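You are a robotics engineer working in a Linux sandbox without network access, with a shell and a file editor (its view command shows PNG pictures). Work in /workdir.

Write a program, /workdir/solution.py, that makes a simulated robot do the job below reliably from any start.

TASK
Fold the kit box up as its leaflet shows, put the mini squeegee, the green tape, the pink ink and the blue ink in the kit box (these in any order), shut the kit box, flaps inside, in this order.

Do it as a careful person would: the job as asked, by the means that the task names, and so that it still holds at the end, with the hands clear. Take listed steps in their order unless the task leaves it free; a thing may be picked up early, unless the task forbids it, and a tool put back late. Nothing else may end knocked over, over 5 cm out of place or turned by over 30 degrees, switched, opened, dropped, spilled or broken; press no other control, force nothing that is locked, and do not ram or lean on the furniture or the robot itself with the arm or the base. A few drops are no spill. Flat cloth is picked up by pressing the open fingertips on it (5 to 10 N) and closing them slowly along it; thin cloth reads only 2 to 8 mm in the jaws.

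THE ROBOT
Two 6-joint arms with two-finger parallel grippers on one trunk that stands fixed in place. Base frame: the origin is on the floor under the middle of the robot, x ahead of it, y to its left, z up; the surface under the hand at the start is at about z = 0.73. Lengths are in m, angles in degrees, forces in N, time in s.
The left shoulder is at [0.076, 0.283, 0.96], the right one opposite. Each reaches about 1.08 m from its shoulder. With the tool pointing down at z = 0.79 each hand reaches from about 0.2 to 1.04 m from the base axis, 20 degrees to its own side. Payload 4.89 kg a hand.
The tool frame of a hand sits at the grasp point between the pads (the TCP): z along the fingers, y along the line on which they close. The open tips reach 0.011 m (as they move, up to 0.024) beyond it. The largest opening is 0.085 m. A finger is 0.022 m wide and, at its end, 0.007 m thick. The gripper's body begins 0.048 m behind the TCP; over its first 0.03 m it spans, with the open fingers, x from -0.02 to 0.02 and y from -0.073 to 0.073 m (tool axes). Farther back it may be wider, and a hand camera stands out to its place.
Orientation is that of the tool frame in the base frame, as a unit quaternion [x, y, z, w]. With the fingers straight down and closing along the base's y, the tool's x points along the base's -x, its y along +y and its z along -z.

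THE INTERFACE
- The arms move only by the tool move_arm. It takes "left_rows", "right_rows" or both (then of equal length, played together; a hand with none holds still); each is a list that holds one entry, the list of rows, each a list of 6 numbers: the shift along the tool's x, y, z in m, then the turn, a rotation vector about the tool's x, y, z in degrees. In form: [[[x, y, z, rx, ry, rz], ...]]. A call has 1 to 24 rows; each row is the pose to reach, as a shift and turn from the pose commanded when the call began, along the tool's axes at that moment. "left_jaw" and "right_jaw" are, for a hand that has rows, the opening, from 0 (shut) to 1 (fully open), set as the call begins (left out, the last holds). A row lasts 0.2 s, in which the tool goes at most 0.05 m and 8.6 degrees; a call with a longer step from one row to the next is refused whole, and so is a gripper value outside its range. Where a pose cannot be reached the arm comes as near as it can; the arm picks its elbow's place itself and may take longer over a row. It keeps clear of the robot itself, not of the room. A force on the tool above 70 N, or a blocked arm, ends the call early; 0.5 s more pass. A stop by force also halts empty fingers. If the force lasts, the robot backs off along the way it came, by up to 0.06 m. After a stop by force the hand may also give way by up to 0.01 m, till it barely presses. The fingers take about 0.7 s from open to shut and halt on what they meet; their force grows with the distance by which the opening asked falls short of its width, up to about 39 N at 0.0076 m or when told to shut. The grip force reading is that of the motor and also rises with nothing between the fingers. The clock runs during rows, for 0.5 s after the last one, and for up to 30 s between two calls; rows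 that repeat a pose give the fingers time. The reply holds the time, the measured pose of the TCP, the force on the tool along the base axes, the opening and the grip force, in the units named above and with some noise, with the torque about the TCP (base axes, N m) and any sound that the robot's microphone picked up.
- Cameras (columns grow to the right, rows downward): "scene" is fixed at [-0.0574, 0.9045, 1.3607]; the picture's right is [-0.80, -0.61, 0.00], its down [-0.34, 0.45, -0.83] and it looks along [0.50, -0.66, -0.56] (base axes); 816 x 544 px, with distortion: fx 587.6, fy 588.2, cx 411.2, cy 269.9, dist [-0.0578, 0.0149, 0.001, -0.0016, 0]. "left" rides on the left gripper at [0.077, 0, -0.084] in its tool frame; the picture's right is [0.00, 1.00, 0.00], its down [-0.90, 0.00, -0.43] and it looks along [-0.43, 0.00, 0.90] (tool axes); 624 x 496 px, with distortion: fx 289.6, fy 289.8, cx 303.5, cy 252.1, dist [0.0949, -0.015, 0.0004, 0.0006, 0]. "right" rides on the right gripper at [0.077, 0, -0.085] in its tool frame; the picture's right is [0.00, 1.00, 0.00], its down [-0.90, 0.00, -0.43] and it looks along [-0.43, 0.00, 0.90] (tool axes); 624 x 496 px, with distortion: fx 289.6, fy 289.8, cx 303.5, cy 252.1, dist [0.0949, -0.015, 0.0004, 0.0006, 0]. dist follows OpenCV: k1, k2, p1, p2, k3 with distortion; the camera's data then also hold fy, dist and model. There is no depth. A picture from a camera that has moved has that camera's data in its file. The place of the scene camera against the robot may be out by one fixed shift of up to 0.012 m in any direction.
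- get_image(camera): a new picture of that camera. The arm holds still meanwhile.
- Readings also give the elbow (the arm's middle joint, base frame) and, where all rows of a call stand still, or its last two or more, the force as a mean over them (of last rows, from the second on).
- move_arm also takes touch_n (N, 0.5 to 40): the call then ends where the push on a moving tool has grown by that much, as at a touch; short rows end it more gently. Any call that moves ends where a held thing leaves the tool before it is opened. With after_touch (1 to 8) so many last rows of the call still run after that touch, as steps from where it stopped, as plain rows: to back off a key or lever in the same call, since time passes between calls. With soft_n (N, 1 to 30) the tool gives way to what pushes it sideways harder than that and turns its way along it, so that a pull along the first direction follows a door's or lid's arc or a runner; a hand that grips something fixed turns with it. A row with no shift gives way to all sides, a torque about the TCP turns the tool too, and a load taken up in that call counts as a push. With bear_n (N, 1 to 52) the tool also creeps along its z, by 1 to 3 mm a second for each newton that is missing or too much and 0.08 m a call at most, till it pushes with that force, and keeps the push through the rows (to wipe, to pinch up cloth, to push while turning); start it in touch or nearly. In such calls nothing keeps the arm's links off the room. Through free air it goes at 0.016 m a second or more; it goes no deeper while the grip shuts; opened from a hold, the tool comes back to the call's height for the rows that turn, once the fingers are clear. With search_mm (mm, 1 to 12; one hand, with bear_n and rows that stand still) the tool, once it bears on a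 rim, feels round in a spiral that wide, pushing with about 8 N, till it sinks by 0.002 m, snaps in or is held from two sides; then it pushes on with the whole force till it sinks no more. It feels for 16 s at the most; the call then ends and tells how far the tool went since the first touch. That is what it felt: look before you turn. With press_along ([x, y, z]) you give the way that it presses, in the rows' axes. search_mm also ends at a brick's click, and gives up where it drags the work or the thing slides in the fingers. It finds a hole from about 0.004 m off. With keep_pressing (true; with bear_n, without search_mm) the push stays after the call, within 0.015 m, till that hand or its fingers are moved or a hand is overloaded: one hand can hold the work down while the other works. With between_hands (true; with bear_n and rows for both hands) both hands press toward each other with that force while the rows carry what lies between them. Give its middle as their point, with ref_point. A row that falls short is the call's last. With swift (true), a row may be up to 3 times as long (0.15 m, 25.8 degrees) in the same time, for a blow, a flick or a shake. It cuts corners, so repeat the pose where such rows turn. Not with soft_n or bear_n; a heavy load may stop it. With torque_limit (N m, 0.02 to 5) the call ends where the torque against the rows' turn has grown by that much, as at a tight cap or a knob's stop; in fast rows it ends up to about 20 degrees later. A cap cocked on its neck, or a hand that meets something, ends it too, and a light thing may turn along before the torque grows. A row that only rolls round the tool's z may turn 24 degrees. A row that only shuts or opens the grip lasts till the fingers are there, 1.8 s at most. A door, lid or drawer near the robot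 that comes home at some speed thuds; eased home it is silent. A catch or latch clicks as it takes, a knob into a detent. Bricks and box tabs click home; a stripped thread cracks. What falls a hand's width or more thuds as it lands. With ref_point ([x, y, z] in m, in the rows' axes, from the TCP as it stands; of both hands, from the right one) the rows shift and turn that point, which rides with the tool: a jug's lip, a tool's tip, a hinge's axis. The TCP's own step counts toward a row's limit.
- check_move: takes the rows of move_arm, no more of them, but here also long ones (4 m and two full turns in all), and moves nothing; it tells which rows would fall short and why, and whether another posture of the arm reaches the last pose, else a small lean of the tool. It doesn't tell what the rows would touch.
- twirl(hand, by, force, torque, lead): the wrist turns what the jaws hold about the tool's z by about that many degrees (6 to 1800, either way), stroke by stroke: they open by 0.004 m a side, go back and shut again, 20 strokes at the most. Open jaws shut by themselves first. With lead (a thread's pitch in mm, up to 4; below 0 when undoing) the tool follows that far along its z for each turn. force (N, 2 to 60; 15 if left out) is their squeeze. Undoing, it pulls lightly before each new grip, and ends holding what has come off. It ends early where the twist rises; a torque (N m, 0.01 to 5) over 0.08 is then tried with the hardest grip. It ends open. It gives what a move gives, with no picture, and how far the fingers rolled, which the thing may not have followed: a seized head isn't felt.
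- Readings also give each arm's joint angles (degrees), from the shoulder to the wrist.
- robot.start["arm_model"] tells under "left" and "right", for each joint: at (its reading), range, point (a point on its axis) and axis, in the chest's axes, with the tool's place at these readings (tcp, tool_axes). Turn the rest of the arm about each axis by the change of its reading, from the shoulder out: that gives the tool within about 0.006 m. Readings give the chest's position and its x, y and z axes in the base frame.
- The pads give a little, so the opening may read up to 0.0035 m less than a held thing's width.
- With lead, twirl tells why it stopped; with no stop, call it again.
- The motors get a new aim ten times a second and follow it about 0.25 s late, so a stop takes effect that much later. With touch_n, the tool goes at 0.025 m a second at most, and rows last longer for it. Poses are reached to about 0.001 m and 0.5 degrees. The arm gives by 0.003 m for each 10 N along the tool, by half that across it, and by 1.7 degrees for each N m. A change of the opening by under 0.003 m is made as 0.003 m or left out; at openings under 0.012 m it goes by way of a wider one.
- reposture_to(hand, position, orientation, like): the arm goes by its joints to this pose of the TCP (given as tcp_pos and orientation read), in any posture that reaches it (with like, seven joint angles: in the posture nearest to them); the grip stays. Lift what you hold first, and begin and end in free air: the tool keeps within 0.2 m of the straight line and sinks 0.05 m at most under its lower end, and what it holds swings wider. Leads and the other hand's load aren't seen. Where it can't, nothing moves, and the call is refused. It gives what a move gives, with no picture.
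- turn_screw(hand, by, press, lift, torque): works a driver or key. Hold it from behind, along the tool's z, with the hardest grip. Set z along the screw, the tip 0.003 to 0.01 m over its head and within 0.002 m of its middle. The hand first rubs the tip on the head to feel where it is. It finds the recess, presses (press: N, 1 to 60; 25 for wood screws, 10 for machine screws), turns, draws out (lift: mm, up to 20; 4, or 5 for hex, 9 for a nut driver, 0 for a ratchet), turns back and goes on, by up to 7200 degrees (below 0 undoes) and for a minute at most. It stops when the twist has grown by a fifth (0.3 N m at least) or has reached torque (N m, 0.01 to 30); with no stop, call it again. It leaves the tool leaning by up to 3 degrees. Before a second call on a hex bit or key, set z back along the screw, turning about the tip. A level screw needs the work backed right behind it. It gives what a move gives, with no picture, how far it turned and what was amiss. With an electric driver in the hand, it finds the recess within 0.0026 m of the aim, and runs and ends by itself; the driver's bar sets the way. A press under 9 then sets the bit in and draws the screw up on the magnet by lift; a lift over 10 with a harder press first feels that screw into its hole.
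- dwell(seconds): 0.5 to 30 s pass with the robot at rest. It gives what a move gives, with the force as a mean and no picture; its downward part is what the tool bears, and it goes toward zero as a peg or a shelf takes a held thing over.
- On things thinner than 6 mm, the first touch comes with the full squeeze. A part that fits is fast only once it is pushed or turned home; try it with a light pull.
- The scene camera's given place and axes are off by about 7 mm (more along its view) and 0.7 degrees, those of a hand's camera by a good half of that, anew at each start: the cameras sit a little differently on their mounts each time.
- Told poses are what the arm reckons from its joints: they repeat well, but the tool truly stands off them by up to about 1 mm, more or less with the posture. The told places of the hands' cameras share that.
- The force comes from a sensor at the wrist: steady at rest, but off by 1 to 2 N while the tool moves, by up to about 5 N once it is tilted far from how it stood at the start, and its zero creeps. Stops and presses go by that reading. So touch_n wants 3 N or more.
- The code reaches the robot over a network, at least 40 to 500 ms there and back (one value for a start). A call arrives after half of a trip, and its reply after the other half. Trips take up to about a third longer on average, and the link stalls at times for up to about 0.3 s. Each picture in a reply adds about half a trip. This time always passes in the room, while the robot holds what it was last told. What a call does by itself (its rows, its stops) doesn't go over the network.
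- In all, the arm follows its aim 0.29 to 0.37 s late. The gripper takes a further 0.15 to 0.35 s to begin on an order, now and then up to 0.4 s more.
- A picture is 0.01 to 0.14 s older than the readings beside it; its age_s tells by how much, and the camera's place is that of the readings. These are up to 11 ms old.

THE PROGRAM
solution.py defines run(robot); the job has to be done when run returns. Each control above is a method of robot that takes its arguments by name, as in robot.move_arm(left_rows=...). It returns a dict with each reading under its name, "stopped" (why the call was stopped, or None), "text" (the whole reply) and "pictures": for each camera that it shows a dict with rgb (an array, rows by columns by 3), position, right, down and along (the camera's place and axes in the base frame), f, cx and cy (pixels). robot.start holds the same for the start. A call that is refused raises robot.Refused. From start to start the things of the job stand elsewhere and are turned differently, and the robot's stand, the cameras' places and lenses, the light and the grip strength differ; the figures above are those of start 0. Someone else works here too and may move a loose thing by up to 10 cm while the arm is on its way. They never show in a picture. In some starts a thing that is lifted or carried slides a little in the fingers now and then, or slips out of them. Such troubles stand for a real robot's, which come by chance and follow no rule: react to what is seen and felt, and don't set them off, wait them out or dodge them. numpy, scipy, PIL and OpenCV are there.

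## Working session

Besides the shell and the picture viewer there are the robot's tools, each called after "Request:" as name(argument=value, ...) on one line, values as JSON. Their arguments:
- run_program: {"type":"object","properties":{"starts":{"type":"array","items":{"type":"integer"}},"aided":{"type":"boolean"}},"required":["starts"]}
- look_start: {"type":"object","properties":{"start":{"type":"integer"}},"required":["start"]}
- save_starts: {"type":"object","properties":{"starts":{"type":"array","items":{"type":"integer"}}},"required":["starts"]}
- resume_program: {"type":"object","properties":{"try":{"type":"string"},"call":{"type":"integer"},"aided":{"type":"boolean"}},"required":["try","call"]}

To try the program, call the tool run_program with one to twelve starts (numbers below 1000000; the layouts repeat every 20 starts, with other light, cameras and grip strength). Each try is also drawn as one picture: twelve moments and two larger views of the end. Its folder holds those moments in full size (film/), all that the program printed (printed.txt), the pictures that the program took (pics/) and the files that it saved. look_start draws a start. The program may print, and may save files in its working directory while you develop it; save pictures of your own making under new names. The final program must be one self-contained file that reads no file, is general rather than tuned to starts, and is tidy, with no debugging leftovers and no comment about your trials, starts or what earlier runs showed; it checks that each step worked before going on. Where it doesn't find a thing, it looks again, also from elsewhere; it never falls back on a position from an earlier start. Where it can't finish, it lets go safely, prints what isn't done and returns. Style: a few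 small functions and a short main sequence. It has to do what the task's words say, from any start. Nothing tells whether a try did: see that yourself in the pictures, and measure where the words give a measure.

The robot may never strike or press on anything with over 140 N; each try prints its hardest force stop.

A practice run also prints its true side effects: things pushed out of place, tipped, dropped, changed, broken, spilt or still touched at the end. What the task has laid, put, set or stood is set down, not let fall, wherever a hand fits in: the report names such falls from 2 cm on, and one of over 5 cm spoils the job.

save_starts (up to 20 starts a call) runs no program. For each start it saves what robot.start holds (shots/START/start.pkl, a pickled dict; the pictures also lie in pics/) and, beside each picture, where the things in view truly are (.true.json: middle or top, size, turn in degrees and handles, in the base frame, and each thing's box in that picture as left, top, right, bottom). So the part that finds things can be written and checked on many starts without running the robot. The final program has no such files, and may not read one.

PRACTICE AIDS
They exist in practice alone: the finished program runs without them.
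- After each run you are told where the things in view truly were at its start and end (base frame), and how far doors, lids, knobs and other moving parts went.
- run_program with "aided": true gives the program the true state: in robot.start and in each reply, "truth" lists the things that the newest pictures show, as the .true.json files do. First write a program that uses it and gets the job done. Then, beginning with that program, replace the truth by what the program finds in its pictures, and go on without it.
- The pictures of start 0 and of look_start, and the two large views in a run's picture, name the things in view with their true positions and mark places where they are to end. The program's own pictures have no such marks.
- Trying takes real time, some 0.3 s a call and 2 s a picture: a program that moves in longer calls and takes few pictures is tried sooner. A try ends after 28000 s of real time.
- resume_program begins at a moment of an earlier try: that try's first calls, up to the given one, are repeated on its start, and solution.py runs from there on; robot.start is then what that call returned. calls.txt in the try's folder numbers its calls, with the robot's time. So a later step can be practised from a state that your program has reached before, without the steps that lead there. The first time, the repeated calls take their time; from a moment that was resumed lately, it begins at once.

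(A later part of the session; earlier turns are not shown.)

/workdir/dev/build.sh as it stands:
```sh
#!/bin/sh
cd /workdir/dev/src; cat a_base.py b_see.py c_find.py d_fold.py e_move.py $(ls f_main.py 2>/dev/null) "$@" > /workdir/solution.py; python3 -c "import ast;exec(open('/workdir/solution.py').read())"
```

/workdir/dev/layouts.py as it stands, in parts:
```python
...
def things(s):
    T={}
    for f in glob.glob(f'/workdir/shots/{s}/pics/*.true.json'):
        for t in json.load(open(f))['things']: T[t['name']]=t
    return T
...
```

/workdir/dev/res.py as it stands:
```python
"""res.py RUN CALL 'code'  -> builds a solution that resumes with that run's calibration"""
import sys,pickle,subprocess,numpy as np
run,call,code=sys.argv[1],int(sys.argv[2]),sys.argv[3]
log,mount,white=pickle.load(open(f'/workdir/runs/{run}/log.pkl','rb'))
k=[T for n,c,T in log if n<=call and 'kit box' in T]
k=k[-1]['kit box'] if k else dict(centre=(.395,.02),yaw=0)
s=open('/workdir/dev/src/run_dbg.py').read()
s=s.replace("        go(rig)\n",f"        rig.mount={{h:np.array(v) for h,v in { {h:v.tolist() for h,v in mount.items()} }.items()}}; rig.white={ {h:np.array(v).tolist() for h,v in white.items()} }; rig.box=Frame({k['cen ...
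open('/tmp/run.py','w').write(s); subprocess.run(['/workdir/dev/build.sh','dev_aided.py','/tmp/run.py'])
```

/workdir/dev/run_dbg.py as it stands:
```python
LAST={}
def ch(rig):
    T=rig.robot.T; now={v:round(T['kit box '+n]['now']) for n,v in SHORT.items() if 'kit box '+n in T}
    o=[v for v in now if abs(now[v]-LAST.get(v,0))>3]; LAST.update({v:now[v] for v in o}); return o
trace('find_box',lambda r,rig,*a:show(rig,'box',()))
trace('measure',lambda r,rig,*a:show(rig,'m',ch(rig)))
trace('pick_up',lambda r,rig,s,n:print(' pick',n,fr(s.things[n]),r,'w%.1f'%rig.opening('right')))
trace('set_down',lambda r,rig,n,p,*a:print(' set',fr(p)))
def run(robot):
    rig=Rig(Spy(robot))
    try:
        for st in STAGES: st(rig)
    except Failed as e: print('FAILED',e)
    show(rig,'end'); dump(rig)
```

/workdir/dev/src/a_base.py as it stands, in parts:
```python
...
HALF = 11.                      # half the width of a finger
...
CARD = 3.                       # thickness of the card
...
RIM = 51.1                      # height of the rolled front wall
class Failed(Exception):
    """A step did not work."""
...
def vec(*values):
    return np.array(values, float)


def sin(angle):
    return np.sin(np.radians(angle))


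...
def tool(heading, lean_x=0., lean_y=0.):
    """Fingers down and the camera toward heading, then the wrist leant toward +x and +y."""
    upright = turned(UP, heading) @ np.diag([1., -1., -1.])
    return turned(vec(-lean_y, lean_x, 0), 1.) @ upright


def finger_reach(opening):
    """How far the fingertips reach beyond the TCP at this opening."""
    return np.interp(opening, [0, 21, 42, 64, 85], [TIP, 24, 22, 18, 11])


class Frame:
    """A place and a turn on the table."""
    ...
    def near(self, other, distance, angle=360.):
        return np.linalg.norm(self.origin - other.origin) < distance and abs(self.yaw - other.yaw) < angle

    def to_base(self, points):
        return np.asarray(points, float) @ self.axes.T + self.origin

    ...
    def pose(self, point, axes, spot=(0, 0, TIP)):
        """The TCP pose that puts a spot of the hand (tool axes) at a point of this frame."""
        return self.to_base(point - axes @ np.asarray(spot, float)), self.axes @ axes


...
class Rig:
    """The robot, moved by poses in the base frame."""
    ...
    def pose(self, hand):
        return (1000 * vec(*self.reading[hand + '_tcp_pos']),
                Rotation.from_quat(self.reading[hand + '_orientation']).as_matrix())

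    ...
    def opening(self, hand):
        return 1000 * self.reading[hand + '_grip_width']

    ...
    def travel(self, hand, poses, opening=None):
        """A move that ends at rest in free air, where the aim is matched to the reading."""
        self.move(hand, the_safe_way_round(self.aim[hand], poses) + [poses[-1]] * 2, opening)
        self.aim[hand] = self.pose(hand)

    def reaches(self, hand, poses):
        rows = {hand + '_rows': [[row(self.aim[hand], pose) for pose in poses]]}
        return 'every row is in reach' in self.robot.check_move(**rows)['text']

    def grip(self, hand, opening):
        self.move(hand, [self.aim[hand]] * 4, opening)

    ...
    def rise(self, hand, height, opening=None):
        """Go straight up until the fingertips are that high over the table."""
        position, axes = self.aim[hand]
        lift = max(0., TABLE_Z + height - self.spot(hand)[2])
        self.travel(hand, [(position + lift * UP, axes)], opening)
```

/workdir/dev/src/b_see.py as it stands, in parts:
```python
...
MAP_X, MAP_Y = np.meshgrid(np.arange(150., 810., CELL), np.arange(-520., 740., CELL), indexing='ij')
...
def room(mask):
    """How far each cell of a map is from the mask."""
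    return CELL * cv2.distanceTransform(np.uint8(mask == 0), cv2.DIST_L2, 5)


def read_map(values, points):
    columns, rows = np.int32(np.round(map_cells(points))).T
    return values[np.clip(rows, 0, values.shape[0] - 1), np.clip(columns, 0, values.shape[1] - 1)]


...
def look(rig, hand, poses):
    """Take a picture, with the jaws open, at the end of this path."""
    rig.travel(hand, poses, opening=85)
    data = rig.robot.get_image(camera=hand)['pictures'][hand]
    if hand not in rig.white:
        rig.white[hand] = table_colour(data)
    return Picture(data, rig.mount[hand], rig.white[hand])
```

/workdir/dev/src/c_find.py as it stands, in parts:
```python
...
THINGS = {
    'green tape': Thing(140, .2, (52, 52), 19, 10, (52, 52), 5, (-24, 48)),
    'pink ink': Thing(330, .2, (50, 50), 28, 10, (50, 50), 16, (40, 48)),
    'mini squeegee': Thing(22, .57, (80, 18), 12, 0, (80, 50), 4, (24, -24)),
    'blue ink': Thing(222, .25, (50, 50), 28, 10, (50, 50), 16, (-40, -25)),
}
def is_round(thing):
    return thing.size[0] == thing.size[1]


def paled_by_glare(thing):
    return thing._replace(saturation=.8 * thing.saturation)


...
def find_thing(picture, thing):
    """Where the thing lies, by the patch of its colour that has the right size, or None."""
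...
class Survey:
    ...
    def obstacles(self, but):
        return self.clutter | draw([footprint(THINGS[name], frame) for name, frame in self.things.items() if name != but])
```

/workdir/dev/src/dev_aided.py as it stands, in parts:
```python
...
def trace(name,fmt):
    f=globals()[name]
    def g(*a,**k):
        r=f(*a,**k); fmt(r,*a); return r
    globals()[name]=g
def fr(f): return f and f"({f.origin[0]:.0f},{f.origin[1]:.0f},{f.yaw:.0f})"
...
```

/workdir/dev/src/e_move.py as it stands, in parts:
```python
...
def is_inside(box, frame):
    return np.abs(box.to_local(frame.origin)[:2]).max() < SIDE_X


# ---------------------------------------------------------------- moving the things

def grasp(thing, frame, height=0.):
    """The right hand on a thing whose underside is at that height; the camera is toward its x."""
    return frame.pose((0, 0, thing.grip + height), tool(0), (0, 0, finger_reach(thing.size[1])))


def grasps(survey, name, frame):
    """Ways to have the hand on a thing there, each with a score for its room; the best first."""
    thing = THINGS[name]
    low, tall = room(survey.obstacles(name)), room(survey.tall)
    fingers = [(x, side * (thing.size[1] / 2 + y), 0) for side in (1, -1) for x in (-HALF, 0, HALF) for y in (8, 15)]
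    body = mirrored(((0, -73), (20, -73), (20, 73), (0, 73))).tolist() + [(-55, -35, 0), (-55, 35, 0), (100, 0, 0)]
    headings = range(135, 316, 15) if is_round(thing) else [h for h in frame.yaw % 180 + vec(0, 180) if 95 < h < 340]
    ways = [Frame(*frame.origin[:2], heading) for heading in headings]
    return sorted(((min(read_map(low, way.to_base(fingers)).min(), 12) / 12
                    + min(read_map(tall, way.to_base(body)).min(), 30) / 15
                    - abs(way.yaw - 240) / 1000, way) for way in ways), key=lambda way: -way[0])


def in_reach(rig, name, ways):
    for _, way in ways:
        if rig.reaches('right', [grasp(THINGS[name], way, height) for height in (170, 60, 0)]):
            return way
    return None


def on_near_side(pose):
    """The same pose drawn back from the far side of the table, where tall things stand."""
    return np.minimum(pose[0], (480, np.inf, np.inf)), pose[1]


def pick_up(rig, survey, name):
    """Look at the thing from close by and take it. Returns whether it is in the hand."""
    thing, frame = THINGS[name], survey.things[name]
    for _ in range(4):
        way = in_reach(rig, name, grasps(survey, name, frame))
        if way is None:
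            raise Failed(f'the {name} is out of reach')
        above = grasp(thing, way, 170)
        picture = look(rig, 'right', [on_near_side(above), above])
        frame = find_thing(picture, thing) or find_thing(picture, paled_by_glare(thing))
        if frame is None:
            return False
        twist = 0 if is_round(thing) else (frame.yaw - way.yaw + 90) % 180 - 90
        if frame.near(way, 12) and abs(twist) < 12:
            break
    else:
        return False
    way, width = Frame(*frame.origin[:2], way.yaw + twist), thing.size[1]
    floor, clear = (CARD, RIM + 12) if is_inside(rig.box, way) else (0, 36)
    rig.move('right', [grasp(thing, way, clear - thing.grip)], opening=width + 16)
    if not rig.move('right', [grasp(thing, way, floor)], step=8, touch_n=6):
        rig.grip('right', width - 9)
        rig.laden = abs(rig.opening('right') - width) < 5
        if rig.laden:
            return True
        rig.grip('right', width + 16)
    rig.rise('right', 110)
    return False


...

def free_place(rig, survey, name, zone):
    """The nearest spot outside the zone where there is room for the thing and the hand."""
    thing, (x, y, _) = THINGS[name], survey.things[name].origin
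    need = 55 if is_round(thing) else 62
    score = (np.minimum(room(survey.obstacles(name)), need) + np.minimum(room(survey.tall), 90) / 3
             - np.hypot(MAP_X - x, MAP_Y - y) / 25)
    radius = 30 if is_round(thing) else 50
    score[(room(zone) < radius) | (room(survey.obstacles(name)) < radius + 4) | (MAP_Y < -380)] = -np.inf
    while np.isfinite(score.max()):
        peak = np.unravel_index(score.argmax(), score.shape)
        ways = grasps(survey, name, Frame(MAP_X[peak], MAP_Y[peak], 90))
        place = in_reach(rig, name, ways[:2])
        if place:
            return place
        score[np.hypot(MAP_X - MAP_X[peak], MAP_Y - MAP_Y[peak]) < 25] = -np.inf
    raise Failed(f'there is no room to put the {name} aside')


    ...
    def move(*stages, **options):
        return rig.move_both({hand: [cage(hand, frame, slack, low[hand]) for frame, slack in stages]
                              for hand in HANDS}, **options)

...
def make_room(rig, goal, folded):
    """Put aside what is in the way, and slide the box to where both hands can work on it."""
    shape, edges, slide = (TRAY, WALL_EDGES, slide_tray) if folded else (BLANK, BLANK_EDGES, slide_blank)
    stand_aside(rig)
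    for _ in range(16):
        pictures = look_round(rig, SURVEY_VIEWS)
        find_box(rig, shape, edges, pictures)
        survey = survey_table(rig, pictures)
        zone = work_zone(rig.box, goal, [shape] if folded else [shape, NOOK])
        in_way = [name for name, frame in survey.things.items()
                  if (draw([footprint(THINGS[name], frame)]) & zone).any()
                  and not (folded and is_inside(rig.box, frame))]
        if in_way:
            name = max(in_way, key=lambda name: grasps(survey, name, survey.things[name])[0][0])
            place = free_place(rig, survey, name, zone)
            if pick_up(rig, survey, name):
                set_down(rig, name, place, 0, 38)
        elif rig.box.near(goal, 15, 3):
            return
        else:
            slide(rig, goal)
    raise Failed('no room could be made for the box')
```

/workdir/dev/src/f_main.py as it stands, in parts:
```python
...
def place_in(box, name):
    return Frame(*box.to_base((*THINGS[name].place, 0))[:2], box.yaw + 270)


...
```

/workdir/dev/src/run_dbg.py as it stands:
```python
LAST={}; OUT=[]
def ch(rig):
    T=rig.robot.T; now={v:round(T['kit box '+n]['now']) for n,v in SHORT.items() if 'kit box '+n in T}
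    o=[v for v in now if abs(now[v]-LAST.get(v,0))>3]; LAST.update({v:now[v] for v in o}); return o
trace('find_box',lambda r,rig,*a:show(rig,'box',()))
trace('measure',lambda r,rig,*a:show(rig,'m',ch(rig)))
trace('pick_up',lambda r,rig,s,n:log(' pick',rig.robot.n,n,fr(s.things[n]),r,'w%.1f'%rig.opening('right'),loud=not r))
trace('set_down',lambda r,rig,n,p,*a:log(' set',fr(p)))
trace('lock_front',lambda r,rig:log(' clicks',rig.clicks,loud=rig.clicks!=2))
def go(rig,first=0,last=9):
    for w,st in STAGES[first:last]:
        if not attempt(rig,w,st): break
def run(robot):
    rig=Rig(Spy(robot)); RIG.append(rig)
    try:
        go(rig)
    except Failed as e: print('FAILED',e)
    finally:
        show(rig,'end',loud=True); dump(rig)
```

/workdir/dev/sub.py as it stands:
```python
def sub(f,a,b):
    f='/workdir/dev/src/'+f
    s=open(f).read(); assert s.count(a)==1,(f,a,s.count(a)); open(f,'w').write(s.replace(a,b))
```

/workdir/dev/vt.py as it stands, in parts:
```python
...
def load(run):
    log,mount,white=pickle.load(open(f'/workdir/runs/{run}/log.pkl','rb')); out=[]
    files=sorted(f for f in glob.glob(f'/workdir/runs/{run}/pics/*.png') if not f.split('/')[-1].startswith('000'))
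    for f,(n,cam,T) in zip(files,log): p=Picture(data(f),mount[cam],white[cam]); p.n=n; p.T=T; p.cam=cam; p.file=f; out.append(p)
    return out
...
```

Request:
resume_program(try="076_start38", call=377, aided=true)

```text
start 38: the program ran to its end; ended at 742 s after 5 calls; force stops 0; side effects: none; picture: runs/077_start38/film.png
truly, at the start (base frame, m): kit box middle [0.354, 0.333, 0.731], turned -10.0 degrees; mini squeegee middle [0.413, 0.036, 0.739], turned -99.0 degrees; kit box inside top [0.354, 0.335, 0.733], turned -10.0 degrees; green tape middle [0.497, -0.111, 0.739], turned 51.0 degrees; kit box right lid wing middle [0.494, 0.541, 0.731], turned to 0.0 degrees (shut 90.0, open 0.0); kit box right back ear middle [0.483, 0.427, 0.731], turned to 0.0 degrees (shut 90.0, open 0.0); kit box lid middle [0.394, 0.556, 0.731], turned to 0.0 degrees (shut 90.0, open 0.0); kit box back wall middle [0.374, 0.447, 0.731], turned to -0.0 degrees (shut 90.0, open 0.0); kit box lid flap middle [0.413, 0.66, 0.731], turned to 0.0 degrees (shut 90.0, open 0.0); letter i block middle [0.505, -0.25, 0.742], turned -110.0 degrees; kit box right side middle [0.463, 0.313, 0.731], turned to 0.0 degrees (shut 90.0, open 0.0); kit box left lid wing middle [0.295, 0.577, 0.731], turned to 0.0 degrees (shut 90.0, open 0.0); kit box left back ear middle [0.266, 0.466, 0.731], turned to 0.0 degrees (shut 90.0, open 0.0); box leaflet middle [0.741, 0.21, 0.863], turned -86.0 degrees; kit box left side middle [0.245, 0.353, 0.731], turned to 0.0 degrees (shut 90.0, open 0.0); kit box right front ear middle [0.441, 0.198, 0.731], turned to -0.0 degrees (shut 90.0, open 0.0)
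truly, at the end (base frame, m): kit box middle [0.398, 0.026, 0.731], turned 0.0 degrees; mini squeegee middle [0.621, -0.08, 0.739], turned -90.0 degrees; kit box inside top [0.398, 0.028, 0.733], turned 0.0 degrees; green tape middle [0.373, 0.074, 0.742], turned 79.0 degrees; pink ink middle [0.25, -0.237, 0.744], turned 103.0 degrees; blue ink middle [0.356, -0.14, 0.744], turned -121.0 degrees; kit box lid flap middle [0.399, 0.293, 0.884], turned to 55.0 degrees (shut 90.0, open 0.0); kit box lid middle [0.399, 0.225, 0.813], turned to -0.3 degrees (shut 90.0, open 0.0); kit box left lid wing middle [0.318, 0.217, 0.83], turned to 93.8 degrees (shut 90.0, open 0.0); kit box right lid wing middle [0.481, 0.216, 0.83], turned to 90.4 degrees (shut 90.0, open 0.0); kit box back wall middle [0.399, 0.137, 0.746], turned to 37.3 degrees (shut 90.0, open 0.0); kit box right back ear middle [0.457, 0.112, 0.755], turned to 94.4 degrees (shut 90.0, open 0.0); kit box left back ear middle [0.339, 0.112, 0.755], turned to 95.2 degrees (shut 90.0, open 0.0); box leaflet middle [0.741, 0.21, 0.863], turned -86.0 degrees; kit box left side middle [0.312, 0.027, 0.756], turned to 91.3 degrees (shut 90.0, open 0.0); kit box right side middle [0.484, 0.025, 0.756], turned to 91.3 degrees (shut 90.0, open 0.0)
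truly, parts that move: kit box right lid wing turns from 90 (shut) to 0 (open) degrees: 0 at the start, 0 to 162 on the way, 90.4 at the end; kit box right back ear turns from 90 (shut) to 0 (open) degrees: 0 at the start, -16.5 to 162.7 on the way, 94.4 at the end; kit box lid turns from 90 (shut) to 0 (open) degrees: 0 at the start, -1.3 to 10.5 on the way, -0.3 at the end; kit box back wall turns from 90 (shut) to 0 (open) degrees: -0 at the start, -1.8 to 90.2 on the way, 37.3 at the end; kit box lid flap turns from 90 (shut) to 0 (open) degrees: 0 at the start, -0.1 to 97 on the way, 55 at the end; kit box right side turns from 90 (shut) to 0 (open) degrees: 0 at the start, 0 to 142.1 on the way, 91.3 at the end; kit box left lid wing turns from 90 (shut) to 0 (open) degrees: 0 at the start, 0 to 160.3 on the way, 93.8 at the end; kit box left back ear turns from 90 (shut) to 0 (open) degrees: 0 at the start, -13.7 to 164.3 on the way, 95.2 at the end
135 right hand would fall short: row 3 (row 3: the arm would meet the robot's body; short by 0.033 m and 0.0 degrees; no clear posture reaches the last pose from here; it does with the tool turned by [-11.0, 11.0, 0.0] degrees about the base axes)
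180 right hand would fall short: row 3 (row 3: the arm would meet the robot's body; short by 0.033 m and 0.0 degrees; no clear posture reaches the last pose from here; it does with the tool turned by [-15.0, 0.0, 0.0] degrees about the base axes)
240 right hand would fall short: row 3 (row 3: the arm would meet the robot's body; short by 0.033 m and 0.0 degrees; no clear posture reaches the last pose from here; it does with the tool turned by [-15.0, -4.0, 0.0] degrees about the base axes)
270 right hand would fall short: row 3 (row 3: the arm would meet the robot's body; short by 0.033 m and 0.0 degrees; no clear posture reaches the last pose from here; it does with the tool turned by [0.0, -15.0, 0.0] degrees about the base axes)
315 right hand would fall short: row 3 (row 3: the arm would meet the robot's body; short by 0.033 m and 0.0 degrees; no clear posture reaches the last pose from here; it does with the tool turned by [11.0, -11.0, 0.0] degrees about the base axes)
[17.7, -12.3, 0.0, 94.1, 81.8, 89.9, 17.6]
{'at': [16.26, 21.91, 0.0, 87.25, 109.12, 89.95, 16.26], 'range': [[-170.0, 170.0], [-95.0, 112.0], [0.0, 0.0], [2.0, 164.0], [-66.0, 273.0], [-170.0, 170.0], [-175.0, 175.0]], 'point': [[0.06, -0.42, 0.0], [0.0214, -0.2875, 0.0], [0.0214, -0.2875, 0.0], [0.2103, -0.3689, 0.3943], [0.5658, -0.2652, 0.2657], [0.5302, -0.1433, 0.2657], [0.6261, -0.1152, 0.1657]], 'axis': [[0.0, 0.0, 1.0], [-0.28, 0.96, 0.0], [0.0, 0.0, 0.0], [-0.28, 0.96, 0.0], [0.28, -0.96, 0.0], [-0.96, -0.28, 0.0005], [-0.0007, 0.0007, -1.0]], 'slides': [False, False, False, False, False, False, False], 'tcp': [0.626, -0.1151, 0.0236], 'tool_axes': [[-1.0, 0.0, 0.0007], [0.0, 1.0, 0.0007], [-0.0007, 0.0007, -1.0]]}
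#382 end F0 [398,26,0.0] err(0.0,0.0) LS91 RS91 LBE95 RBE94 BW37 LW94 RW90 FL55
```

```bash
cd /workdir/dev; python3 res.py 076_start38 377 '
th=THINGS["green tape"]
def ok(x,y,lx,ly):
    poses=[TABLE.pose((x,y,5+z),tool(240,lx,ly),(0,0,21)) for z in (170,0)]
    rows={"right_rows":[[row(rig.aim["right"],p) for p in poses]]}
    t=rig.robot.check_move(**rows)["text"]
    if "every row is in reach" in t: return "  ."
    m=re.findall(r"short by ([0-9.]+) m",t)
    return "%3d"%(1000*max(map(float,m))) if m else "  ?"
ys=list(range(-480,181,60))
print("   ",*["%4d"%y for y in ys])
for x in (200,230,260,290,320,350):
    print(x,*[" "+ok(x,y,0,0) for y in ys])
for lx,ly in ((-15,0),(15,0),(0,15),(0,-15),(-25,0),(0,25)):
    print(lx,ly)
    for x in (200,230,260):
        print(x,*[" "+ok(x,y,lx,ly) for y in ys])
'
```

```text
(no output)
```

Request:
resume_program(try="076_start38", call=377, aided=true)

```text
start 38: the program ran to its end; ended at 760 s after 288 calls; force stops 0; side effects: none; picture: runs/078_start38/film.png
truly, at the start (base frame, m): kit box middle [0.354, 0.333, 0.731], turned -10.0 degrees; mini squeegee middle [0.413, 0.036, 0.739], turned -99.0 degrees; kit box inside top [0.354, 0.335, 0.733], turned -10.0 degrees; green tape middle [0.497, -0.111, 0.739], turned 51.0 degrees; kit box right lid wing middle [0.494, 0.541, 0.731], turned to 0.0 degrees (shut 90.0, open 0.0); kit box right back ear middle [0.483, 0.427, 0.731], turned to 0.0 degrees (shut 90.0, open 0.0); kit box lid middle [0.394, 0.556, 0.731], turned to 0.0 degrees (shut 90.0, open 0.0); kit box back wall middle [0.374, 0.447, 0.731], turned to -0.0 degrees (shut 90.0, open 0.0); kit box lid flap middle [0.413, 0.66, 0.731], turned to 0.0 degrees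 (shut 90.0, open 0.0); letter i block middle [0.505, -0.25, 0.742], turned -110.0 degrees; kit box right side middle [0.463, 0.313, 0.731], turned to 0.0 degrees (shut 90.0, open 0.0); kit box left lid wing middle [0.295, 0.577, 0.731], turned to 0.0 degrees (shut 90.0, open 0.0); kit box left back ear middle [0.266, 0.466, 0.731], turned to 0.0 degrees (shut 90.0, open 0.0); box leaflet middle [0.741, 0.21, 0.863], turned -86.0 degrees; kit box left side middle [0.245, 0.353, 0.731], turned to 0.0 degrees (shut 90.0, open 0.0); kit box right front ear middle [0.441, 0.198, 0.731], turned to -0.0 degrees (shut 90.0, open 0.0)
truly, at the end (base frame, m): kit box middle [0.398, 0.026, 0.731], turned 0.0 degrees; mini squeegee middle [0.621, -0.08, 0.739], turned -90.0 degrees; kit box inside top [0.398, 0.028, 0.733], turned 0.0 degrees; green tape middle [0.373, 0.074, 0.742], turned 79.0 degrees; pink ink middle [0.25, -0.237, 0.744], turned 103.0 degrees; blue ink middle [0.356, -0.14, 0.744], turned -121.0 degrees; kit box lid flap middle [0.399, 0.293, 0.884], turned to 55.0 degrees (shut 90.0, open 0.0); kit box lid middle [0.399, 0.225, 0.813], turned to -0.3 degrees (shut 90.0, open 0.0); kit box left lid wing middle [0.318, 0.217, 0.83], turned to 93.8 degrees (shut 90.0, open 0.0); kit box right lid wing middle [0.481, 0.216, 0.83], turned to 90.4 degrees (shut 90.0, open 0.0); kit box back wall middle [0.399, 0.137, 0.746], turned to 37.3 degrees (shut 90.0, open 0.0); kit box right back ear middle [0.457, 0.112, 0.755], turned to 94.4 degrees (shut 90.0, open 0.0); kit box left back ear middle [0.339, 0.112, 0.755], turned to 95.2 degrees (shut 90.0, open 0.0); box leaflet middle [0.741, 0.21, 0.863], turned -86.0 degrees; kit box left side middle [0.312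, 0.027, 0.756], turned to 91.3 degrees (shut 90.0, open 0.0); kit box right side middle [0.484, 0.025, 0.756], turned to 91.3 degrees (shut 90.0, open 0.0)
truly, parts that move: kit box right lid wing turns from 90 (shut) to 0 (open) degrees: 0 at the start, 0 to 90.4 on the way, 90.4 at the end; kit box right back ear turns from 90 (shut) to 0 (open) degrees: 0 at the start, 0 to 94.4 on the way, 94.4 at the end; kit box lid turns from 90 (shut) to 0 (open) degrees: 0 at the start, -0.3 to 0 on the way, -0.3 at the end; kit box back wall turns from 90 (shut) to 0 (open) degrees: -0 at the start, -0 to 37.3 on the way, 37.3 at the end; kit box lid flap turns from 90 (shut) to 0 (open) degrees: 0 at the start, 0 to 55 on the way, 55 at the end; kit box right side turns from 90 (shut) to 0 (open) degrees: 0 at the start, 0 to 91.3 on the way, 91.3 at the end; kit box left lid wing turns from 90 (shut) to 0 (open) degrees: 0 at the start, 0 to 93.8 on the way, 93.8 at the end; kit box left back ear turns from 90 (shut) to 0 (open) degrees: 0 at the start, 0 to 95.2 on the way, 95.2 at the end
    -480 -420 -360 -300 -240 -180 -120  -60    0   60  120  180
200  124   96   64   25   90   56   56   56   56   56   56    4
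230   98   64   40  170   70    9    9    9    9    8    8    8
260  106   26    7   85   28    .    .    .    .    .    .    .
290   82   90   81   53    .    .    .    .    .    .    .    .
320   39   53   37    .    .    .    .    .    .    .    .    .
350    .    .    .    .    .    .    .    .    .    .    .    .
-15 0
200  154  114   82   36  145   88   69   69   69   69   69   17
230  137   95   63   16  138   69   32   32   32   32   32   32
260  118   72   40  153  126   39    .    .    .    .    .    .
15 0
200   39   69   46    7   45   45   45   45   45   45   45   45
230   62    9  171   20    .    .    .    .    .    .    .    .
260    8   23    .    .    .    .    .    .    .    .    .    .
0 15
200   79   56   24   84   64   64   64   64   64   64   64   17
230   41   17  113   64   19   17   17   17   17   17   17   17
260    4  122   90   12    .    .    .    .    .    .    .    .
0 -15
200  168  126   96   59   12  112   53   53   53   53   53   53
230  117  102   71   37  114   92    5    4    4    4    4    4
260   62   63   43   14   96   56    .    .    .    .    .    .
-25 0
200  167  128   91   38    5  124   77   77   77   77   77   24
230  153  110   74   24    4  117   47   45   45   45   45  170
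260  136   90   54   17  170  101   17   17   17   16   16   24
0 25
200   40   11  110   70   70   69   69   69   69   69   69   24
230  167  140   92   27   25   25   25   25   25   25   25   57
260  151  120   62    .    .    .    .    .    .    .    .   57
#665 end F0 [398,26,0.0] err(0.0,0.0) LS91 RS91 LBE95 RBE94 BW37 LW94 RW90 FL55
```

```bash
cd /workdir/dev; python3 - <<'E'
s=open('src/e_move.py').read()
a=s.index("# ---------------------------------------------------------------- moving the things")
b=s.index("def free_place")
new='''# ---------------------------------------------------------------- moving the things

LEANS = (0, -15, -28, 15)       # near the trunk, the arm only gets down with its wrist leaning


def grasp(thing, way, height, lean=0.):
    """The right hand on a thing that is at that height. The camera is toward the way's x."""
    tips = height + thing.grip + HALF * abs(sin(lean))
    return way.pose((0, 0, tips), tool(0, lean), (0, 0, finger_reach(thing.size[1])))


def ways_to_grasp(survey, name, frame):
    """Ways to have the hand on a thing there, each with a score for its room; the best first."""
    thing = THINGS[name]
    low, tall = room(survey.obstacles(name)), room(survey.tall)
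    fingers = [(x, side * (thing.size[1] / 2 + y), 0)
               for side in (1, -1) for x in (-HALF, 0, HALF) for y in (8, 15)]
    body = [(x, side * y, 0)
            for side in (1, -1) for x, y in ((-55, 35), (-20, 73), (0, 73), (20, 73), (100, 0))]

    def score(way):
        return (min(*read_map(low, way.to_base(fingers)), 12) / 12
                + min(*read_map(tall, way.to_base(body)), 30) / 15 - abs(way.yaw - 240) / 1000)

    lengthwise = [heading for heading in frame.yaw % 180 + vec(0, 180) if 95 < heading < 340]
    ways = [Frame(*frame.origin[:2], heading)
            for heading in (range(135, 316, 15) if is_round(thing) else lengthwise)]
    return sorted(((score(way), way) for way in ways), key=lambda scored: -scored[0])


def in_reach(rig, thing, ways, leans):
    """The first of these ways that the arm can take, and the lean that it needs."""
    for lean in leans:
        for _, way in ways:
            if rig.reaches('right', [grasp(thing, way, height, lean) for height in (170, 60, 0)]):
                return way, lean
    return None, 0


def drawn_in(pose):
    """The same pose, away from the trunk and from the tall things on the far side of the table."""
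    position, axes = pose
    return vec(np.clip(position[0], 350, 480), *position[1:]), axes


def aim_at(rig, survey, name):
    """Look at the thing from close by. Returns the way to take it, if it is seen, and the lean."""
    thing, frame = THINGS[name], survey.things[name]
    for _ in range(4):
        way, lean = in_reach(rig, thing, ways_to_grasp(survey, name, frame), LEANS)
        if way is None:
            raise Failed(f'the {name} is out of reach')
        above = grasp(thing, way, 170, lean)
        picture = look(rig, 'right', [drawn_in(above), above])
        frame = find_thing(picture, thing) or find_thing(picture, paled_by_glare(thing))
        if frame is None:
            break
        twist = 0 if is_round(thing) else (frame.yaw - way.yaw + 90) % 180 - 90
        if frame.near(way, 12) and abs(twist) < 12:
            return Frame(*frame.origin[:2], way.yaw + twist), lean
    return None, 0


def pick_up(rig, thing, way, lean):
    """Come down round the thing and grip it. Returns whether it is in the hand."""
    width = thing.size[1]
    floor, clear = (CARD, RIM + 12) if is_inside(rig.box, way) else (0, 36)
    rig.move('right', [grasp(thing, way, clear - thing.grip, lean)], opening=width + 16)
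    if not rig.move('right', [grasp(thing, way, floor, lean)], step=8, touch_n=6):
        rig.grip('right', width - 9)
        rig.laden = abs(rig.opening('right') - width) < 5
        if not rig.laden:
            rig.grip('right', width + 16)
    return rig.laden


def set_down(rig, thing, place, lean, height):
    """Carry the thing over at that height and lower it until it stands."""
    position, axes = rig.aim['right']
    above = grasp(thing, place, height, lean)
    lifted = vec(*position[:2], above[0][2]), axes
    floor = CARD if is_inside(rig.box, place) else 0
    if not rig.move('right', [lifted, drawn_in(lifted), drawn_in(above), above], step=30, laden=True):
        rig.move('right', [grasp(thing, place, floor - 2, lean)], step=8, touch_n=5, laden=True)
    rig.grip('right', thing.size[1] + 7)
    rig.laden = False


def transfer(rig, survey, name, place, height):
    """One go at bringing a thing to a place. The next survey shows whether it got there."""
    way, lean = aim_at(rig, survey, name)
    if way and pick_up(rig, THINGS[name], way, lean):
        set_down(rig, THINGS[name], place, lean, height)
    rig.rise('right', 130)
    rig.move('right', [drawn_in(rig.aim['right'])])


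'''
s=s[:a]+new+s[b:]
open('src/e_move.py','w').write(s)
from sub import sub
sub('e_move.py',"""        ways = grasps(survey, name, Frame(MAP_X[peak], MAP_Y[peak], 90))
        place = in_reach(rig, name, ways[:2])
""","""        ways = ways_to_grasp(survey, name, Frame(MAP_X[peak], MAP_Y[peak], 90))
        place, _ = in_reach(rig, thing, ways[:2], leans=[0])
""")
sub('e_move.py',"""            name = max(in_way, key=lambda name: grasps(survey, name, survey.things[name])[0][0])
            place = free_place(rig, survey, name, zone)
            if pick_up(rig, survey, name):
                set_down(rig, name, place, 0, 38)
""","""            name = max(in_way, key=lambda n: ways_to_grasp(survey, n, survey.things[n])[0][0])
            place = free_place(rig, survey, name, zone)
            transfer(rig, survey, name, place, OVER_WALLS if folded else OVER_THINGS)
""")
sub('f_main.py',"""        if pick_up(rig, survey, name):
            set_down(rig, name, place_in(rig.box, name), CARD, 63)
""","""        transfer(rig, survey, name, place_in(rig.box, name), OVER_WALLS)
""")
sub('e_move.py',"LEANS = (0, -15, -28, 15) ","OVER_THINGS, OVER_WALLS = 38., 63.      # heights at which a thing is carried\nLEANS = (0, -15, -28, 15) ")
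sub('e_move.py',"(CARD, RIM + 12) if is_inside(rig.box, way) else (0, 36)","(CARD, OVER_WALLS) if is_inside(rig.box, way) else (0, OVER_THINGS)")
sub('run_dbg.py',"trace('pick_up',lambda r,rig,s,n:log(' pick',rig.robot.n,n,fr(s.things[n]),r,'w%.1f'%rig.opening('right'),loud=not r))","trace('pick_up',lambda r,rig,t,w,l:log(' pick',rig.robot.n,[n for n in THINGS if THINGS[n]==t][0],fr(w),l,r,'w%.1f'%rig.opening('right'),loud=not r or l))")
E
python3 res.py 076_start38 374 'go(rig,4)'
```

```text
(no output)
```

Request:
resume_program(try="076_start38", call=374, aided=true)

```text
start 38: the program ran to its end; ended at 870 s after 85 calls; force stops 0; side effects: none; picture: runs/079_start38/film.png
truly, at the start (base frame, m): kit box middle [0.354, 0.333, 0.731], turned -10.0 degrees; mini squeegee middle [0.413, 0.036, 0.739], turned -99.0 degrees; kit box inside top [0.354, 0.335, 0.733], turned -10.0 degrees; green tape middle [0.497, -0.111, 0.739], turned 51.0 degrees; kit box right lid wing middle [0.494, 0.541, 0.731], turned to 0.0 degrees (shut 90.0, open 0.0); kit box right back ear middle [0.483, 0.427, 0.731], turned to 0.0 degrees (shut 90.0, open 0.0); kit box lid middle [0.394, 0.556, 0.731], turned to 0.0 degrees (shut 90.0, open 0.0); kit box back wall middle [0.374, 0.447, 0.731], turned to -0.0 degrees (shut 90.0, open 0.0); kit box lid flap middle [0.413, 0.66, 0.731], turned to 0.0 degrees (shut 90.0, open 0.0); letter i block middle [0.505, -0.25, 0.742], turned -110.0 degrees; kit box right side middle [0.463, 0.313, 0.731], turned to 0.0 degrees (shut 90.0, open 0.0); kit box left lid wing middle [0.295, 0.577, 0.731], turned to 0.0 degrees (shut 90.0, open 0.0); kit box left back ear middle [0.266, 0.466, 0.731], turned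 to 0.0 degrees (shut 90.0, open 0.0); box leaflet middle [0.741, 0.21, 0.863], turned -86.0 degrees; kit box left side middle [0.245, 0.353, 0.731], turned to 0.0 degrees (shut 90.0, open 0.0); kit box right front ear middle [0.441, 0.198, 0.731], turned to -0.0 degrees (shut 90.0, open 0.0)
truly, at the end (base frame, m): kit box middle [0.398, 0.028, 0.731], turned 0.0 degrees; kit box inside top [0.398, 0.029, 0.733], turned 0.0 degrees; kit box lid middle [0.398, 0.035, 0.777], turned to 94.1 degrees (shut 90.0, open 0.0); kit box wall top middle [0.398, -0.061, 0.78], turned to 85.1 degrees (shut 90.0, open 0.0); kit box left lid wing middle [0.318, 0.033, 0.758], turned to 93.7 degrees (shut 90.0, open 0.0); kit box back wall middle [0.399, 0.12, 0.756], turned to 87.5 degrees (shut 90.0, open 0.0); kit box left side middle [0.312, 0.028, 0.756], turned to 91.2 degrees (shut 90.0, open 0.0); kit box left back ear middle [0.34, 0.116, 0.755], turned to 89.6 degrees (shut 90.0, open 0.0); kit box right lid wing middle [0.48, 0.032, 0.758], turned to 90.4 degrees (shut 90.0, open 0.0); kit box right side middle [0.484, 0.027, 0.756], turned to 91.3 degrees (shut 90.0, open 0.0); kit box right back ear middle [0.458, 0.116, 0.755], turned to 89.9 degrees (shut 90.0, open 0.0); kit box lid flap middle [0.398, -0.053, 0.755], turned to 84.9 degrees (shut 90.0, open 0.0); kit box inner wall middle [0.398, -0.057, 0.756], turned to 94.6 degrees (shut 90.0, open 0.0); kit box front wall middle [0.398, -0.064, 0.756], turned to 89.5 degrees (shut 90.0, open 0.0); kit box right front ear middle [0.455, -0.061, 0.755], turned to 89.6 degrees (shut 90.0, open 0.0); letter p block middle [0.395, -0.255, 0.742], turned -78.0 degrees
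truly, parts that move: kit box right lid wing turns from 90 (shut) to 0 (open) degrees: 0 at the start, 0 to 162 on the way, 90.4 at the end; kit box right back ear turns from 90 (shut) to 0 (open) degrees: 0 at the start, -16.5 to 162.7 on the way, 89.9 at the end; kit box lid turns from 90 (shut) to 0 (open) degrees: 0 at the start, -1.3 to 94.2 on the way, 94.1 at the end; kit box back wall turns from 90 (shut) to 0 (open) degrees: -0 at the start, -1.8 to 90.2 on the way, 87.5 at the end; kit box lid flap turns from 90 (shut) to 0 (open) degrees: 0 at the start, -0.1 to 108.3 on the way, 84.9 at the end; kit box right side turns from 90 (shut) to 0 (open) degrees: 0 at the start, 0 to 142.1 on the way, 91.3 at the end; kit box left lid wing turns from 90 (shut) to 0 (open) degrees: 0 at the start, 0 to 160.3 on the way, 93.7 at the end; kit box left back ear turns from 90 (shut) to 0 (open) degrees: 0 at the start, -13.7 to 164.3 on the way, 89.6 at the end
 pick 397 pink ink (250,-236,225) -15 True w49.7
#459 end F2 [397,28,-0.4] err(-1.2,-0.4) LS91 RS91 LFE90 RFE90 LBE90 RBE90 FW90 WT85 IW95 BW88 LID94 LW94 RW90 FL85
```

```bash
cd /workdir/dev; cat ../runs/079_start38/log.txt; cat > things.py <<'E'
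import pickle,sys
for run in sys.argv[1:]:
    log,_,_=pickle.load(open(f'/workdir/runs/{run}/log.pkl','rb')); T=log[-1][2]
    print(run,[(n,[round(1000*v) for v in T[n]['centre']]) for n in ('green tape','pink ink','mini squeegee','blue ink') if n in T])
E
python3 things.py 079_start38; python3 res.py 076_start38 347 'globals()["LEANS"]=(-28,15,0); go(rig,4,5)'
```

```text
#376 m F1 [396,26,-0.4] err(-1.5,-0.2) LS91 RS91 LFE90 RFE90 LBE95 RBE94 FW89 WT85 IW94 LW94 RW90 FL55
 pick 397 pink ink (250,-236,225) -15 True w49.7
 set (437,74,270)
#404 m F1 [396,26,-0.4] err(-1.6,-0.1) BW37
 pick 412 mini squeegee (620,-81,270) 0 True w50.0
 set (420,2,270)
#419 m F1 [397,26,-0.3] err(-1.4,-0.1) 
 pick 427 blue ink (355,-139,240) 0 True w50.0
 set (356,1,270)
#434 m F2 [397,26,-0.4] err(-1.4,0.1) 
#438 m F1 [396,26,-0.4] err(-1.5,-0.2) 
#456 m F7 [397,28,-0.4] err(-1.2,-0.4) BW88 LID94 FL85
#459 end F2 [397,28,-0.4] err(-1.2,-0.4) LS91 RS91 LFE90 RFE90 LBE90 RBE90 FW90 WT85 IW95 BW88 LID94 LW94 RW90 FL85
079_start38 [('green tape', [374, 76, 742]), ('pink ink', [437, 75, 747]), ('mini squeegee', [421, 5, 742]), ('blue ink', [358, 3, 747])]
```

Request:
resume_program(try="076_start38", call=347, aided=true)

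```text
start 38: the program ran to its end; ended at 826 s after 77 calls; force stops 0; side effects: none; picture: runs/080_start38/film.png
truly, at the start (base frame, m): kit box middle [0.354, 0.333, 0.731], turned -10.0 degrees; mini squeegee middle [0.413, 0.036, 0.739], turned -99.0 degrees; kit box inside top [0.354, 0.335, 0.733], turned -10.0 degrees; green tape middle [0.497, -0.111, 0.739], turned 51.0 degrees; kit box right lid wing middle [0.494, 0.541, 0.731], turned to 0.0 degrees (shut 90.0, open 0.0); kit box right back ear middle [0.483, 0.427, 0.731], turned to 0.0 degrees (shut 90.0, open 0.0); kit box lid middle [0.394, 0.556, 0.731], turned to 0.0 degrees (shut 90.0, open 0.0); kit box back wall middle [0.374, 0.447, 0.731], turned to -0.0 degrees (shut 90.0, open 0.0); kit box lid flap middle [0.413, 0.66, 0.731], turned to 0.0 degrees (shut 90.0, open 0.0); letter i block middle [0.505, -0.25, 0.742], turned -110.0 degrees; kit box right side middle [0.463, 0.313, 0.731], turned to 0.0 degrees (shut 90.0, open 0.0); kit box left lid wing middle [0.295, 0.577, 0.731], turned to 0.0 degrees (shut 90.0, open 0.0); kit box left back ear middle [0.266, 0.466, 0.731], turned to 0.0 degrees (shut 90.0, open 0.0); box leaflet middle [0.741, 0.21, 0.863], turned -86.0 degrees; kit box left side middle [0.245, 0.353, 0.731], turned to 0.0 degrees (shut 90.0, open 0.0); kit box right front ear middle [0.441, 0.198, 0.731], turned to -0.0 degrees (shut 90.0, open 0.0)
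truly, at the end (base frame, m): kit box middle [0.397, 0.026, 0.731], turned 0.0 degrees; mini squeegee middle [0.421, 0.001, 0.742], turned -91.0 degrees; kit box inside top [0.397, 0.028, 0.733], turned 0.0 degrees; green tape middle [0.374, 0.074, 0.742], turned 65.0 degrees; pink ink middle [0.436, 0.074, 0.747], turned 133.0 degrees; blue ink middle [0.356, 0.0, 0.747], turned -91.0 degrees; kit box lid flap middle [0.399, 0.294, 0.884], turned to 55.0 degrees (shut 90.0, open 0.0); kit box lid middle [0.399, 0.225, 0.813], turned to -0.4 degrees (shut 90.0, open 0.0); kit box left lid wing middle [0.318, 0.217, 0.829], turned to 93.8 degrees (shut 90.0, open 0.0); kit box right lid wing middle [0.481, 0.216, 0.829], turned to 90.4 degrees (shut 90.0, open 0.0); kit box back wall middle [0.398, 0.137, 0.746], turned to 37.2 degrees (shut 90.0, open 0.0); kit box right back ear middle [0.457, 0.112, 0.755], turned to 94.4 degrees (shut 90.0, open 0.0); kit box left back ear middle [0.339, 0.112, 0.755], turned to 95.2 degrees (shut 90.0, open 0.0); box leaflet middle [0.741, 0.21, 0.863], turned -86.0 degrees; kit box left side middle [0.311, 0.027, 0.756], turned to 91.3 degrees (shut 90.0, open 0.0); kit box right side middle [0.483, 0.025, 0.756], turned to 91.3 degrees (shut 90.0, open 0.0)
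truly, parts that move: kit box right lid wing turns from 90 (shut) to 0 (open) degrees: 0 at the start, 0 to 162 on the way, 90.4 at the end; kit box right back ear turns from 90 (shut) to 0 (open) degrees: 0 at the start, -16.5 to 162.7 on the way, 94.4 at the end; kit box lid turns from 90 (shut) to 0 (open) degrees: 0 at the start, -1.3 to 10.5 on the way, -0.4 at the end; kit box back wall turns from 90 (shut) to 0 (open) degrees: -0 at the start, -1.8 to 90.2 on the way, 37.2 at the end; kit box lid flap turns from 90 (shut) to 0 (open) degrees: 0 at the start, -0.1 to 97 on the way, 55 at the end; kit box right side turns from 90 (shut) to 0 (open) degrees: 0 at the start, 0 to 142.1 on the way, 91.3 at the end; kit box left lid wing turns from 90 (shut) to 0 (open) degrees: 0 at the start, 0 to 160.3 on the way, 93.8 at the end; kit box left back ear turns from 90 (shut) to 0 (open) degrees: 0 at the start, -13.7 to 164.3 on the way, 95.2 at the end
 pick 357 green tape (494,-141,255) -28 True w51.6
 pick 373 pink ink (274,-141,240) -28 False w66.4
 pick 385 pink ink (249,-237,240) -28 True w49.7
 pick 400 mini squeegee (620,-80,270) -28 True w50.0
 pick 415 blue ink (355,-139,240) -28 True w50.0
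#424 end F1 [396,26,-0.5] err(-1.3,-0.1) LS91 RS91 LFE90 RFE90 LBE95 RBE94 FW89 WT85 IW94 BW37 LW94 RW90 FL55
```

```bash
cd /workdir; ls; ls *.png dev/*.png /tmp/*leaf* 2>/dev/null | head -30; python3 -c "
import cv2
im=cv2.imread('start0/pics/000_scene.png'); print(im.shape)"
```

```text
dev
pics
runs
shots
solution.py
start0
(544, 816, 3)
```

```bash
cd /workdir; ls pics | head -40; ls /tmp/*.png 2>/dev/null | head -60
```

```text
a.png
/tmp/layouts.png
/tmp/m0.png
/tmp/m1.png
/tmp/o0.png
/tmp/o1.png
/tmp/o2.png
/tmp/v.png
```

```bash
cd /workdir/dev; cat > /tmp/run.py <<'E'
def run(robot):
    rig=Rig(robot)
    T={t['name']:t for t in robot.start['truth']}
    print(T['box leaflet'])
    c=1000*vec(*T['box leaflet']['centre'])
    for dy in (0,):
        axes=tool(0,-95)
        rig.travel('left',[(vec(c[0]-330,c[1]+dy,1050),tool(180,-30))])
        rig.travel('left',[(vec(c[0]-200,c[1]+dy,c[2]+130),tool(180,-35))])
        robot.get_image(camera='left')
    robot.get_image(camera='scene')
E
./build.sh /tmp/run.py; ls ../runs | head -8; ls ../runs/001*/pics 2>/dev/null | head
```

```text
002_start1
003_start0
004_start16
005_start16
006_start16
007_start16
008_start16
009_start16
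```

Request:
run_program(starts=[0], aided=true)

```text
start 0: the program crashed; ended at 0 s after 0 calls; force stops 0; side effects: none; picture: runs/081_start0/film.png
truly, at the start (base frame, m): kit box middle [0.509, 0.303, 0.731], turned 7.0 degrees; mini squeegee middle [0.4, 0.052, 0.739], turned 3.0 degrees; kit box inside top [0.509, 0.305, 0.733], turned 7.0 degrees; green tape middle [0.333, -0.276, 0.739], turned -151.0 degrees; pink ink middle [0.477, -0.145, 0.744], turned 95.0 degrees; blue ink middle [0.64, -0.037, 0.744], turned 37.0 degrees; kit box back wall middle [0.495, 0.418, 0.731], turned to -0.0 degrees (shut 90.0, open 0.0); kit box left side middle [0.4, 0.289, 0.731], turned to 0.0 degrees (shut 90.0, open 0.0); kit box right side middle [0.619, 0.317, 0.731], turned to 0.0 degrees (shut 90.0, open 0.0); kit box left back ear middle [0.385, 0.403, 0.731], turned to 0.0 degrees (shut 90.0, open 0.0); kit box right back ear middle [0.604, 0.431, 0.731], turned to 0.0 degrees (shut 90.0, open 0.0); letter i block middle [0.555, -0.3, 0.742], turned -110.0 degrees; kit box front wall middle [0.524, 0.188, 0.731], turned to -0.0 degrees (shut 90.0, open 0.0); kit box wall top middle [0.528, 0.161, 0.731], turned to -0.0 degrees (shut 90.0, open 0.0); kit box left front ear middle [0.415, 0.172, 0.731], turned to -0.0 degrees (shut 90.0, open 0.0); kit box right front ear middle [0.634, 0.2, 0.731], turned to -0.0 degrees (shut 90.0, open 0.0)
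truly, at the end (base frame, m): kit box middle [0.509, 0.303, 0.731], turned 7.0 degrees; mini squeegee middle [0.4, 0.052, 0.739], turned 3.0 degrees; kit box inside top [0.509, 0.305, 0.733], turned 7.0 degrees; green tape middle [0.333, -0.276, 0.739], turned -151.0 degrees; pink ink middle [0.477, -0.145, 0.744], turned 95.0 degrees; blue ink middle [0.64, -0.037, 0.744], turned 37.0 degrees; kit box back wall middle [0.495, 0.418, 0.731], turned to -0.0 degrees (shut 90.0, open 0.0); kit box left side middle [0.4, 0.289, 0.731], turned to 0.0 degrees (shut 90.0, open 0.0); kit box right side middle [0.619, 0.317, 0.731], turned to 0.0 degrees (shut 90.0, open 0.0); kit box left back ear middle [0.385, 0.403, 0.731], turned to 0.0 degrees (shut 90.0, open 0.0); kit box right back ear middle [0.604, 0.431, 0.731], turned to 0.0 degrees (shut 90.0, open 0.0); letter i block middle [0.555, -0.3, 0.742], turned -110.0 degrees; kit box front wall middle [0.524, 0.188, 0.731], turned to -0.0 degrees (shut 90.0, open 0.0); kit box wall top middle [0.528, 0.161, 0.731], turned to -0.0 degrees (shut 90.0, open 0.0); kit box left front ear middle [0.415, 0.172, 0.731], turned to -0.0 degrees (shut 90.0, open 0.0); kit box right front ear middle [0.634, 0.2, 0.731], turned to -0.0 degrees (shut 90.0, open 0.0)
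truly, parts that move: kit box back wall turns from 90 (shut) to 0 (open) degrees: -0 at the start, -0 to -0 on the way, -0 at the end; kit box left side turns from 90 (shut) to 0 (open) degrees: 0 at the start, 0 to 0 on the way, 0 at the end; kit box right side turns from 90 (shut) to 0 (open) degrees: 0 at the start, 0 to 0 on the way, 0 at the end; kit box left back ear turns from 90 (shut) to 0 (open) degrees: 0 at the start, 0 to 0 on the way, 0 at the end; kit box right back ear turns from 90 (shut) to 0 (open) degrees: 0 at the start, 0 to 0 on the way, 0 at the end; kit box front wall turns from 90 (shut) to 0 (open) degrees: -0 at the start, -0 to -0 on the way, -0 at the end; kit box wall top turns from 90 (shut) to 0 (open) degrees: -0 at the start, -0 to -0 on the way, -0 at the end; kit box left front ear turns from 90 (shut) to 0 (open) degrees: -0 at the start, -0 to -0 on the way, -0 at the end
Traceback (most recent call last):
  File "solution.py", line 1142, in run
    print(T['box leaflet'])
          ~^^^^^^^^^^^^^^^
KeyError: 'box leaflet'
```

```bash
cd /workdir/dev; cat > /tmp/run.py <<'E'
def run(robot):
    rig=Rig(robot)
    c=vec(741,210,863)
    rig.travel('left',[(vec(c[0]-330,c[1],1050),tool(180,-10))])
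    for d,z,l in ((150,1040,-10),(130,960,-15)):
        rig.travel('left',[(vec(c[0]-d,c[1],z),tool(180,l))])
        robot.get_image(camera='left')
E
./build.sh /tmp/run.py
```

```text
(no output)
```

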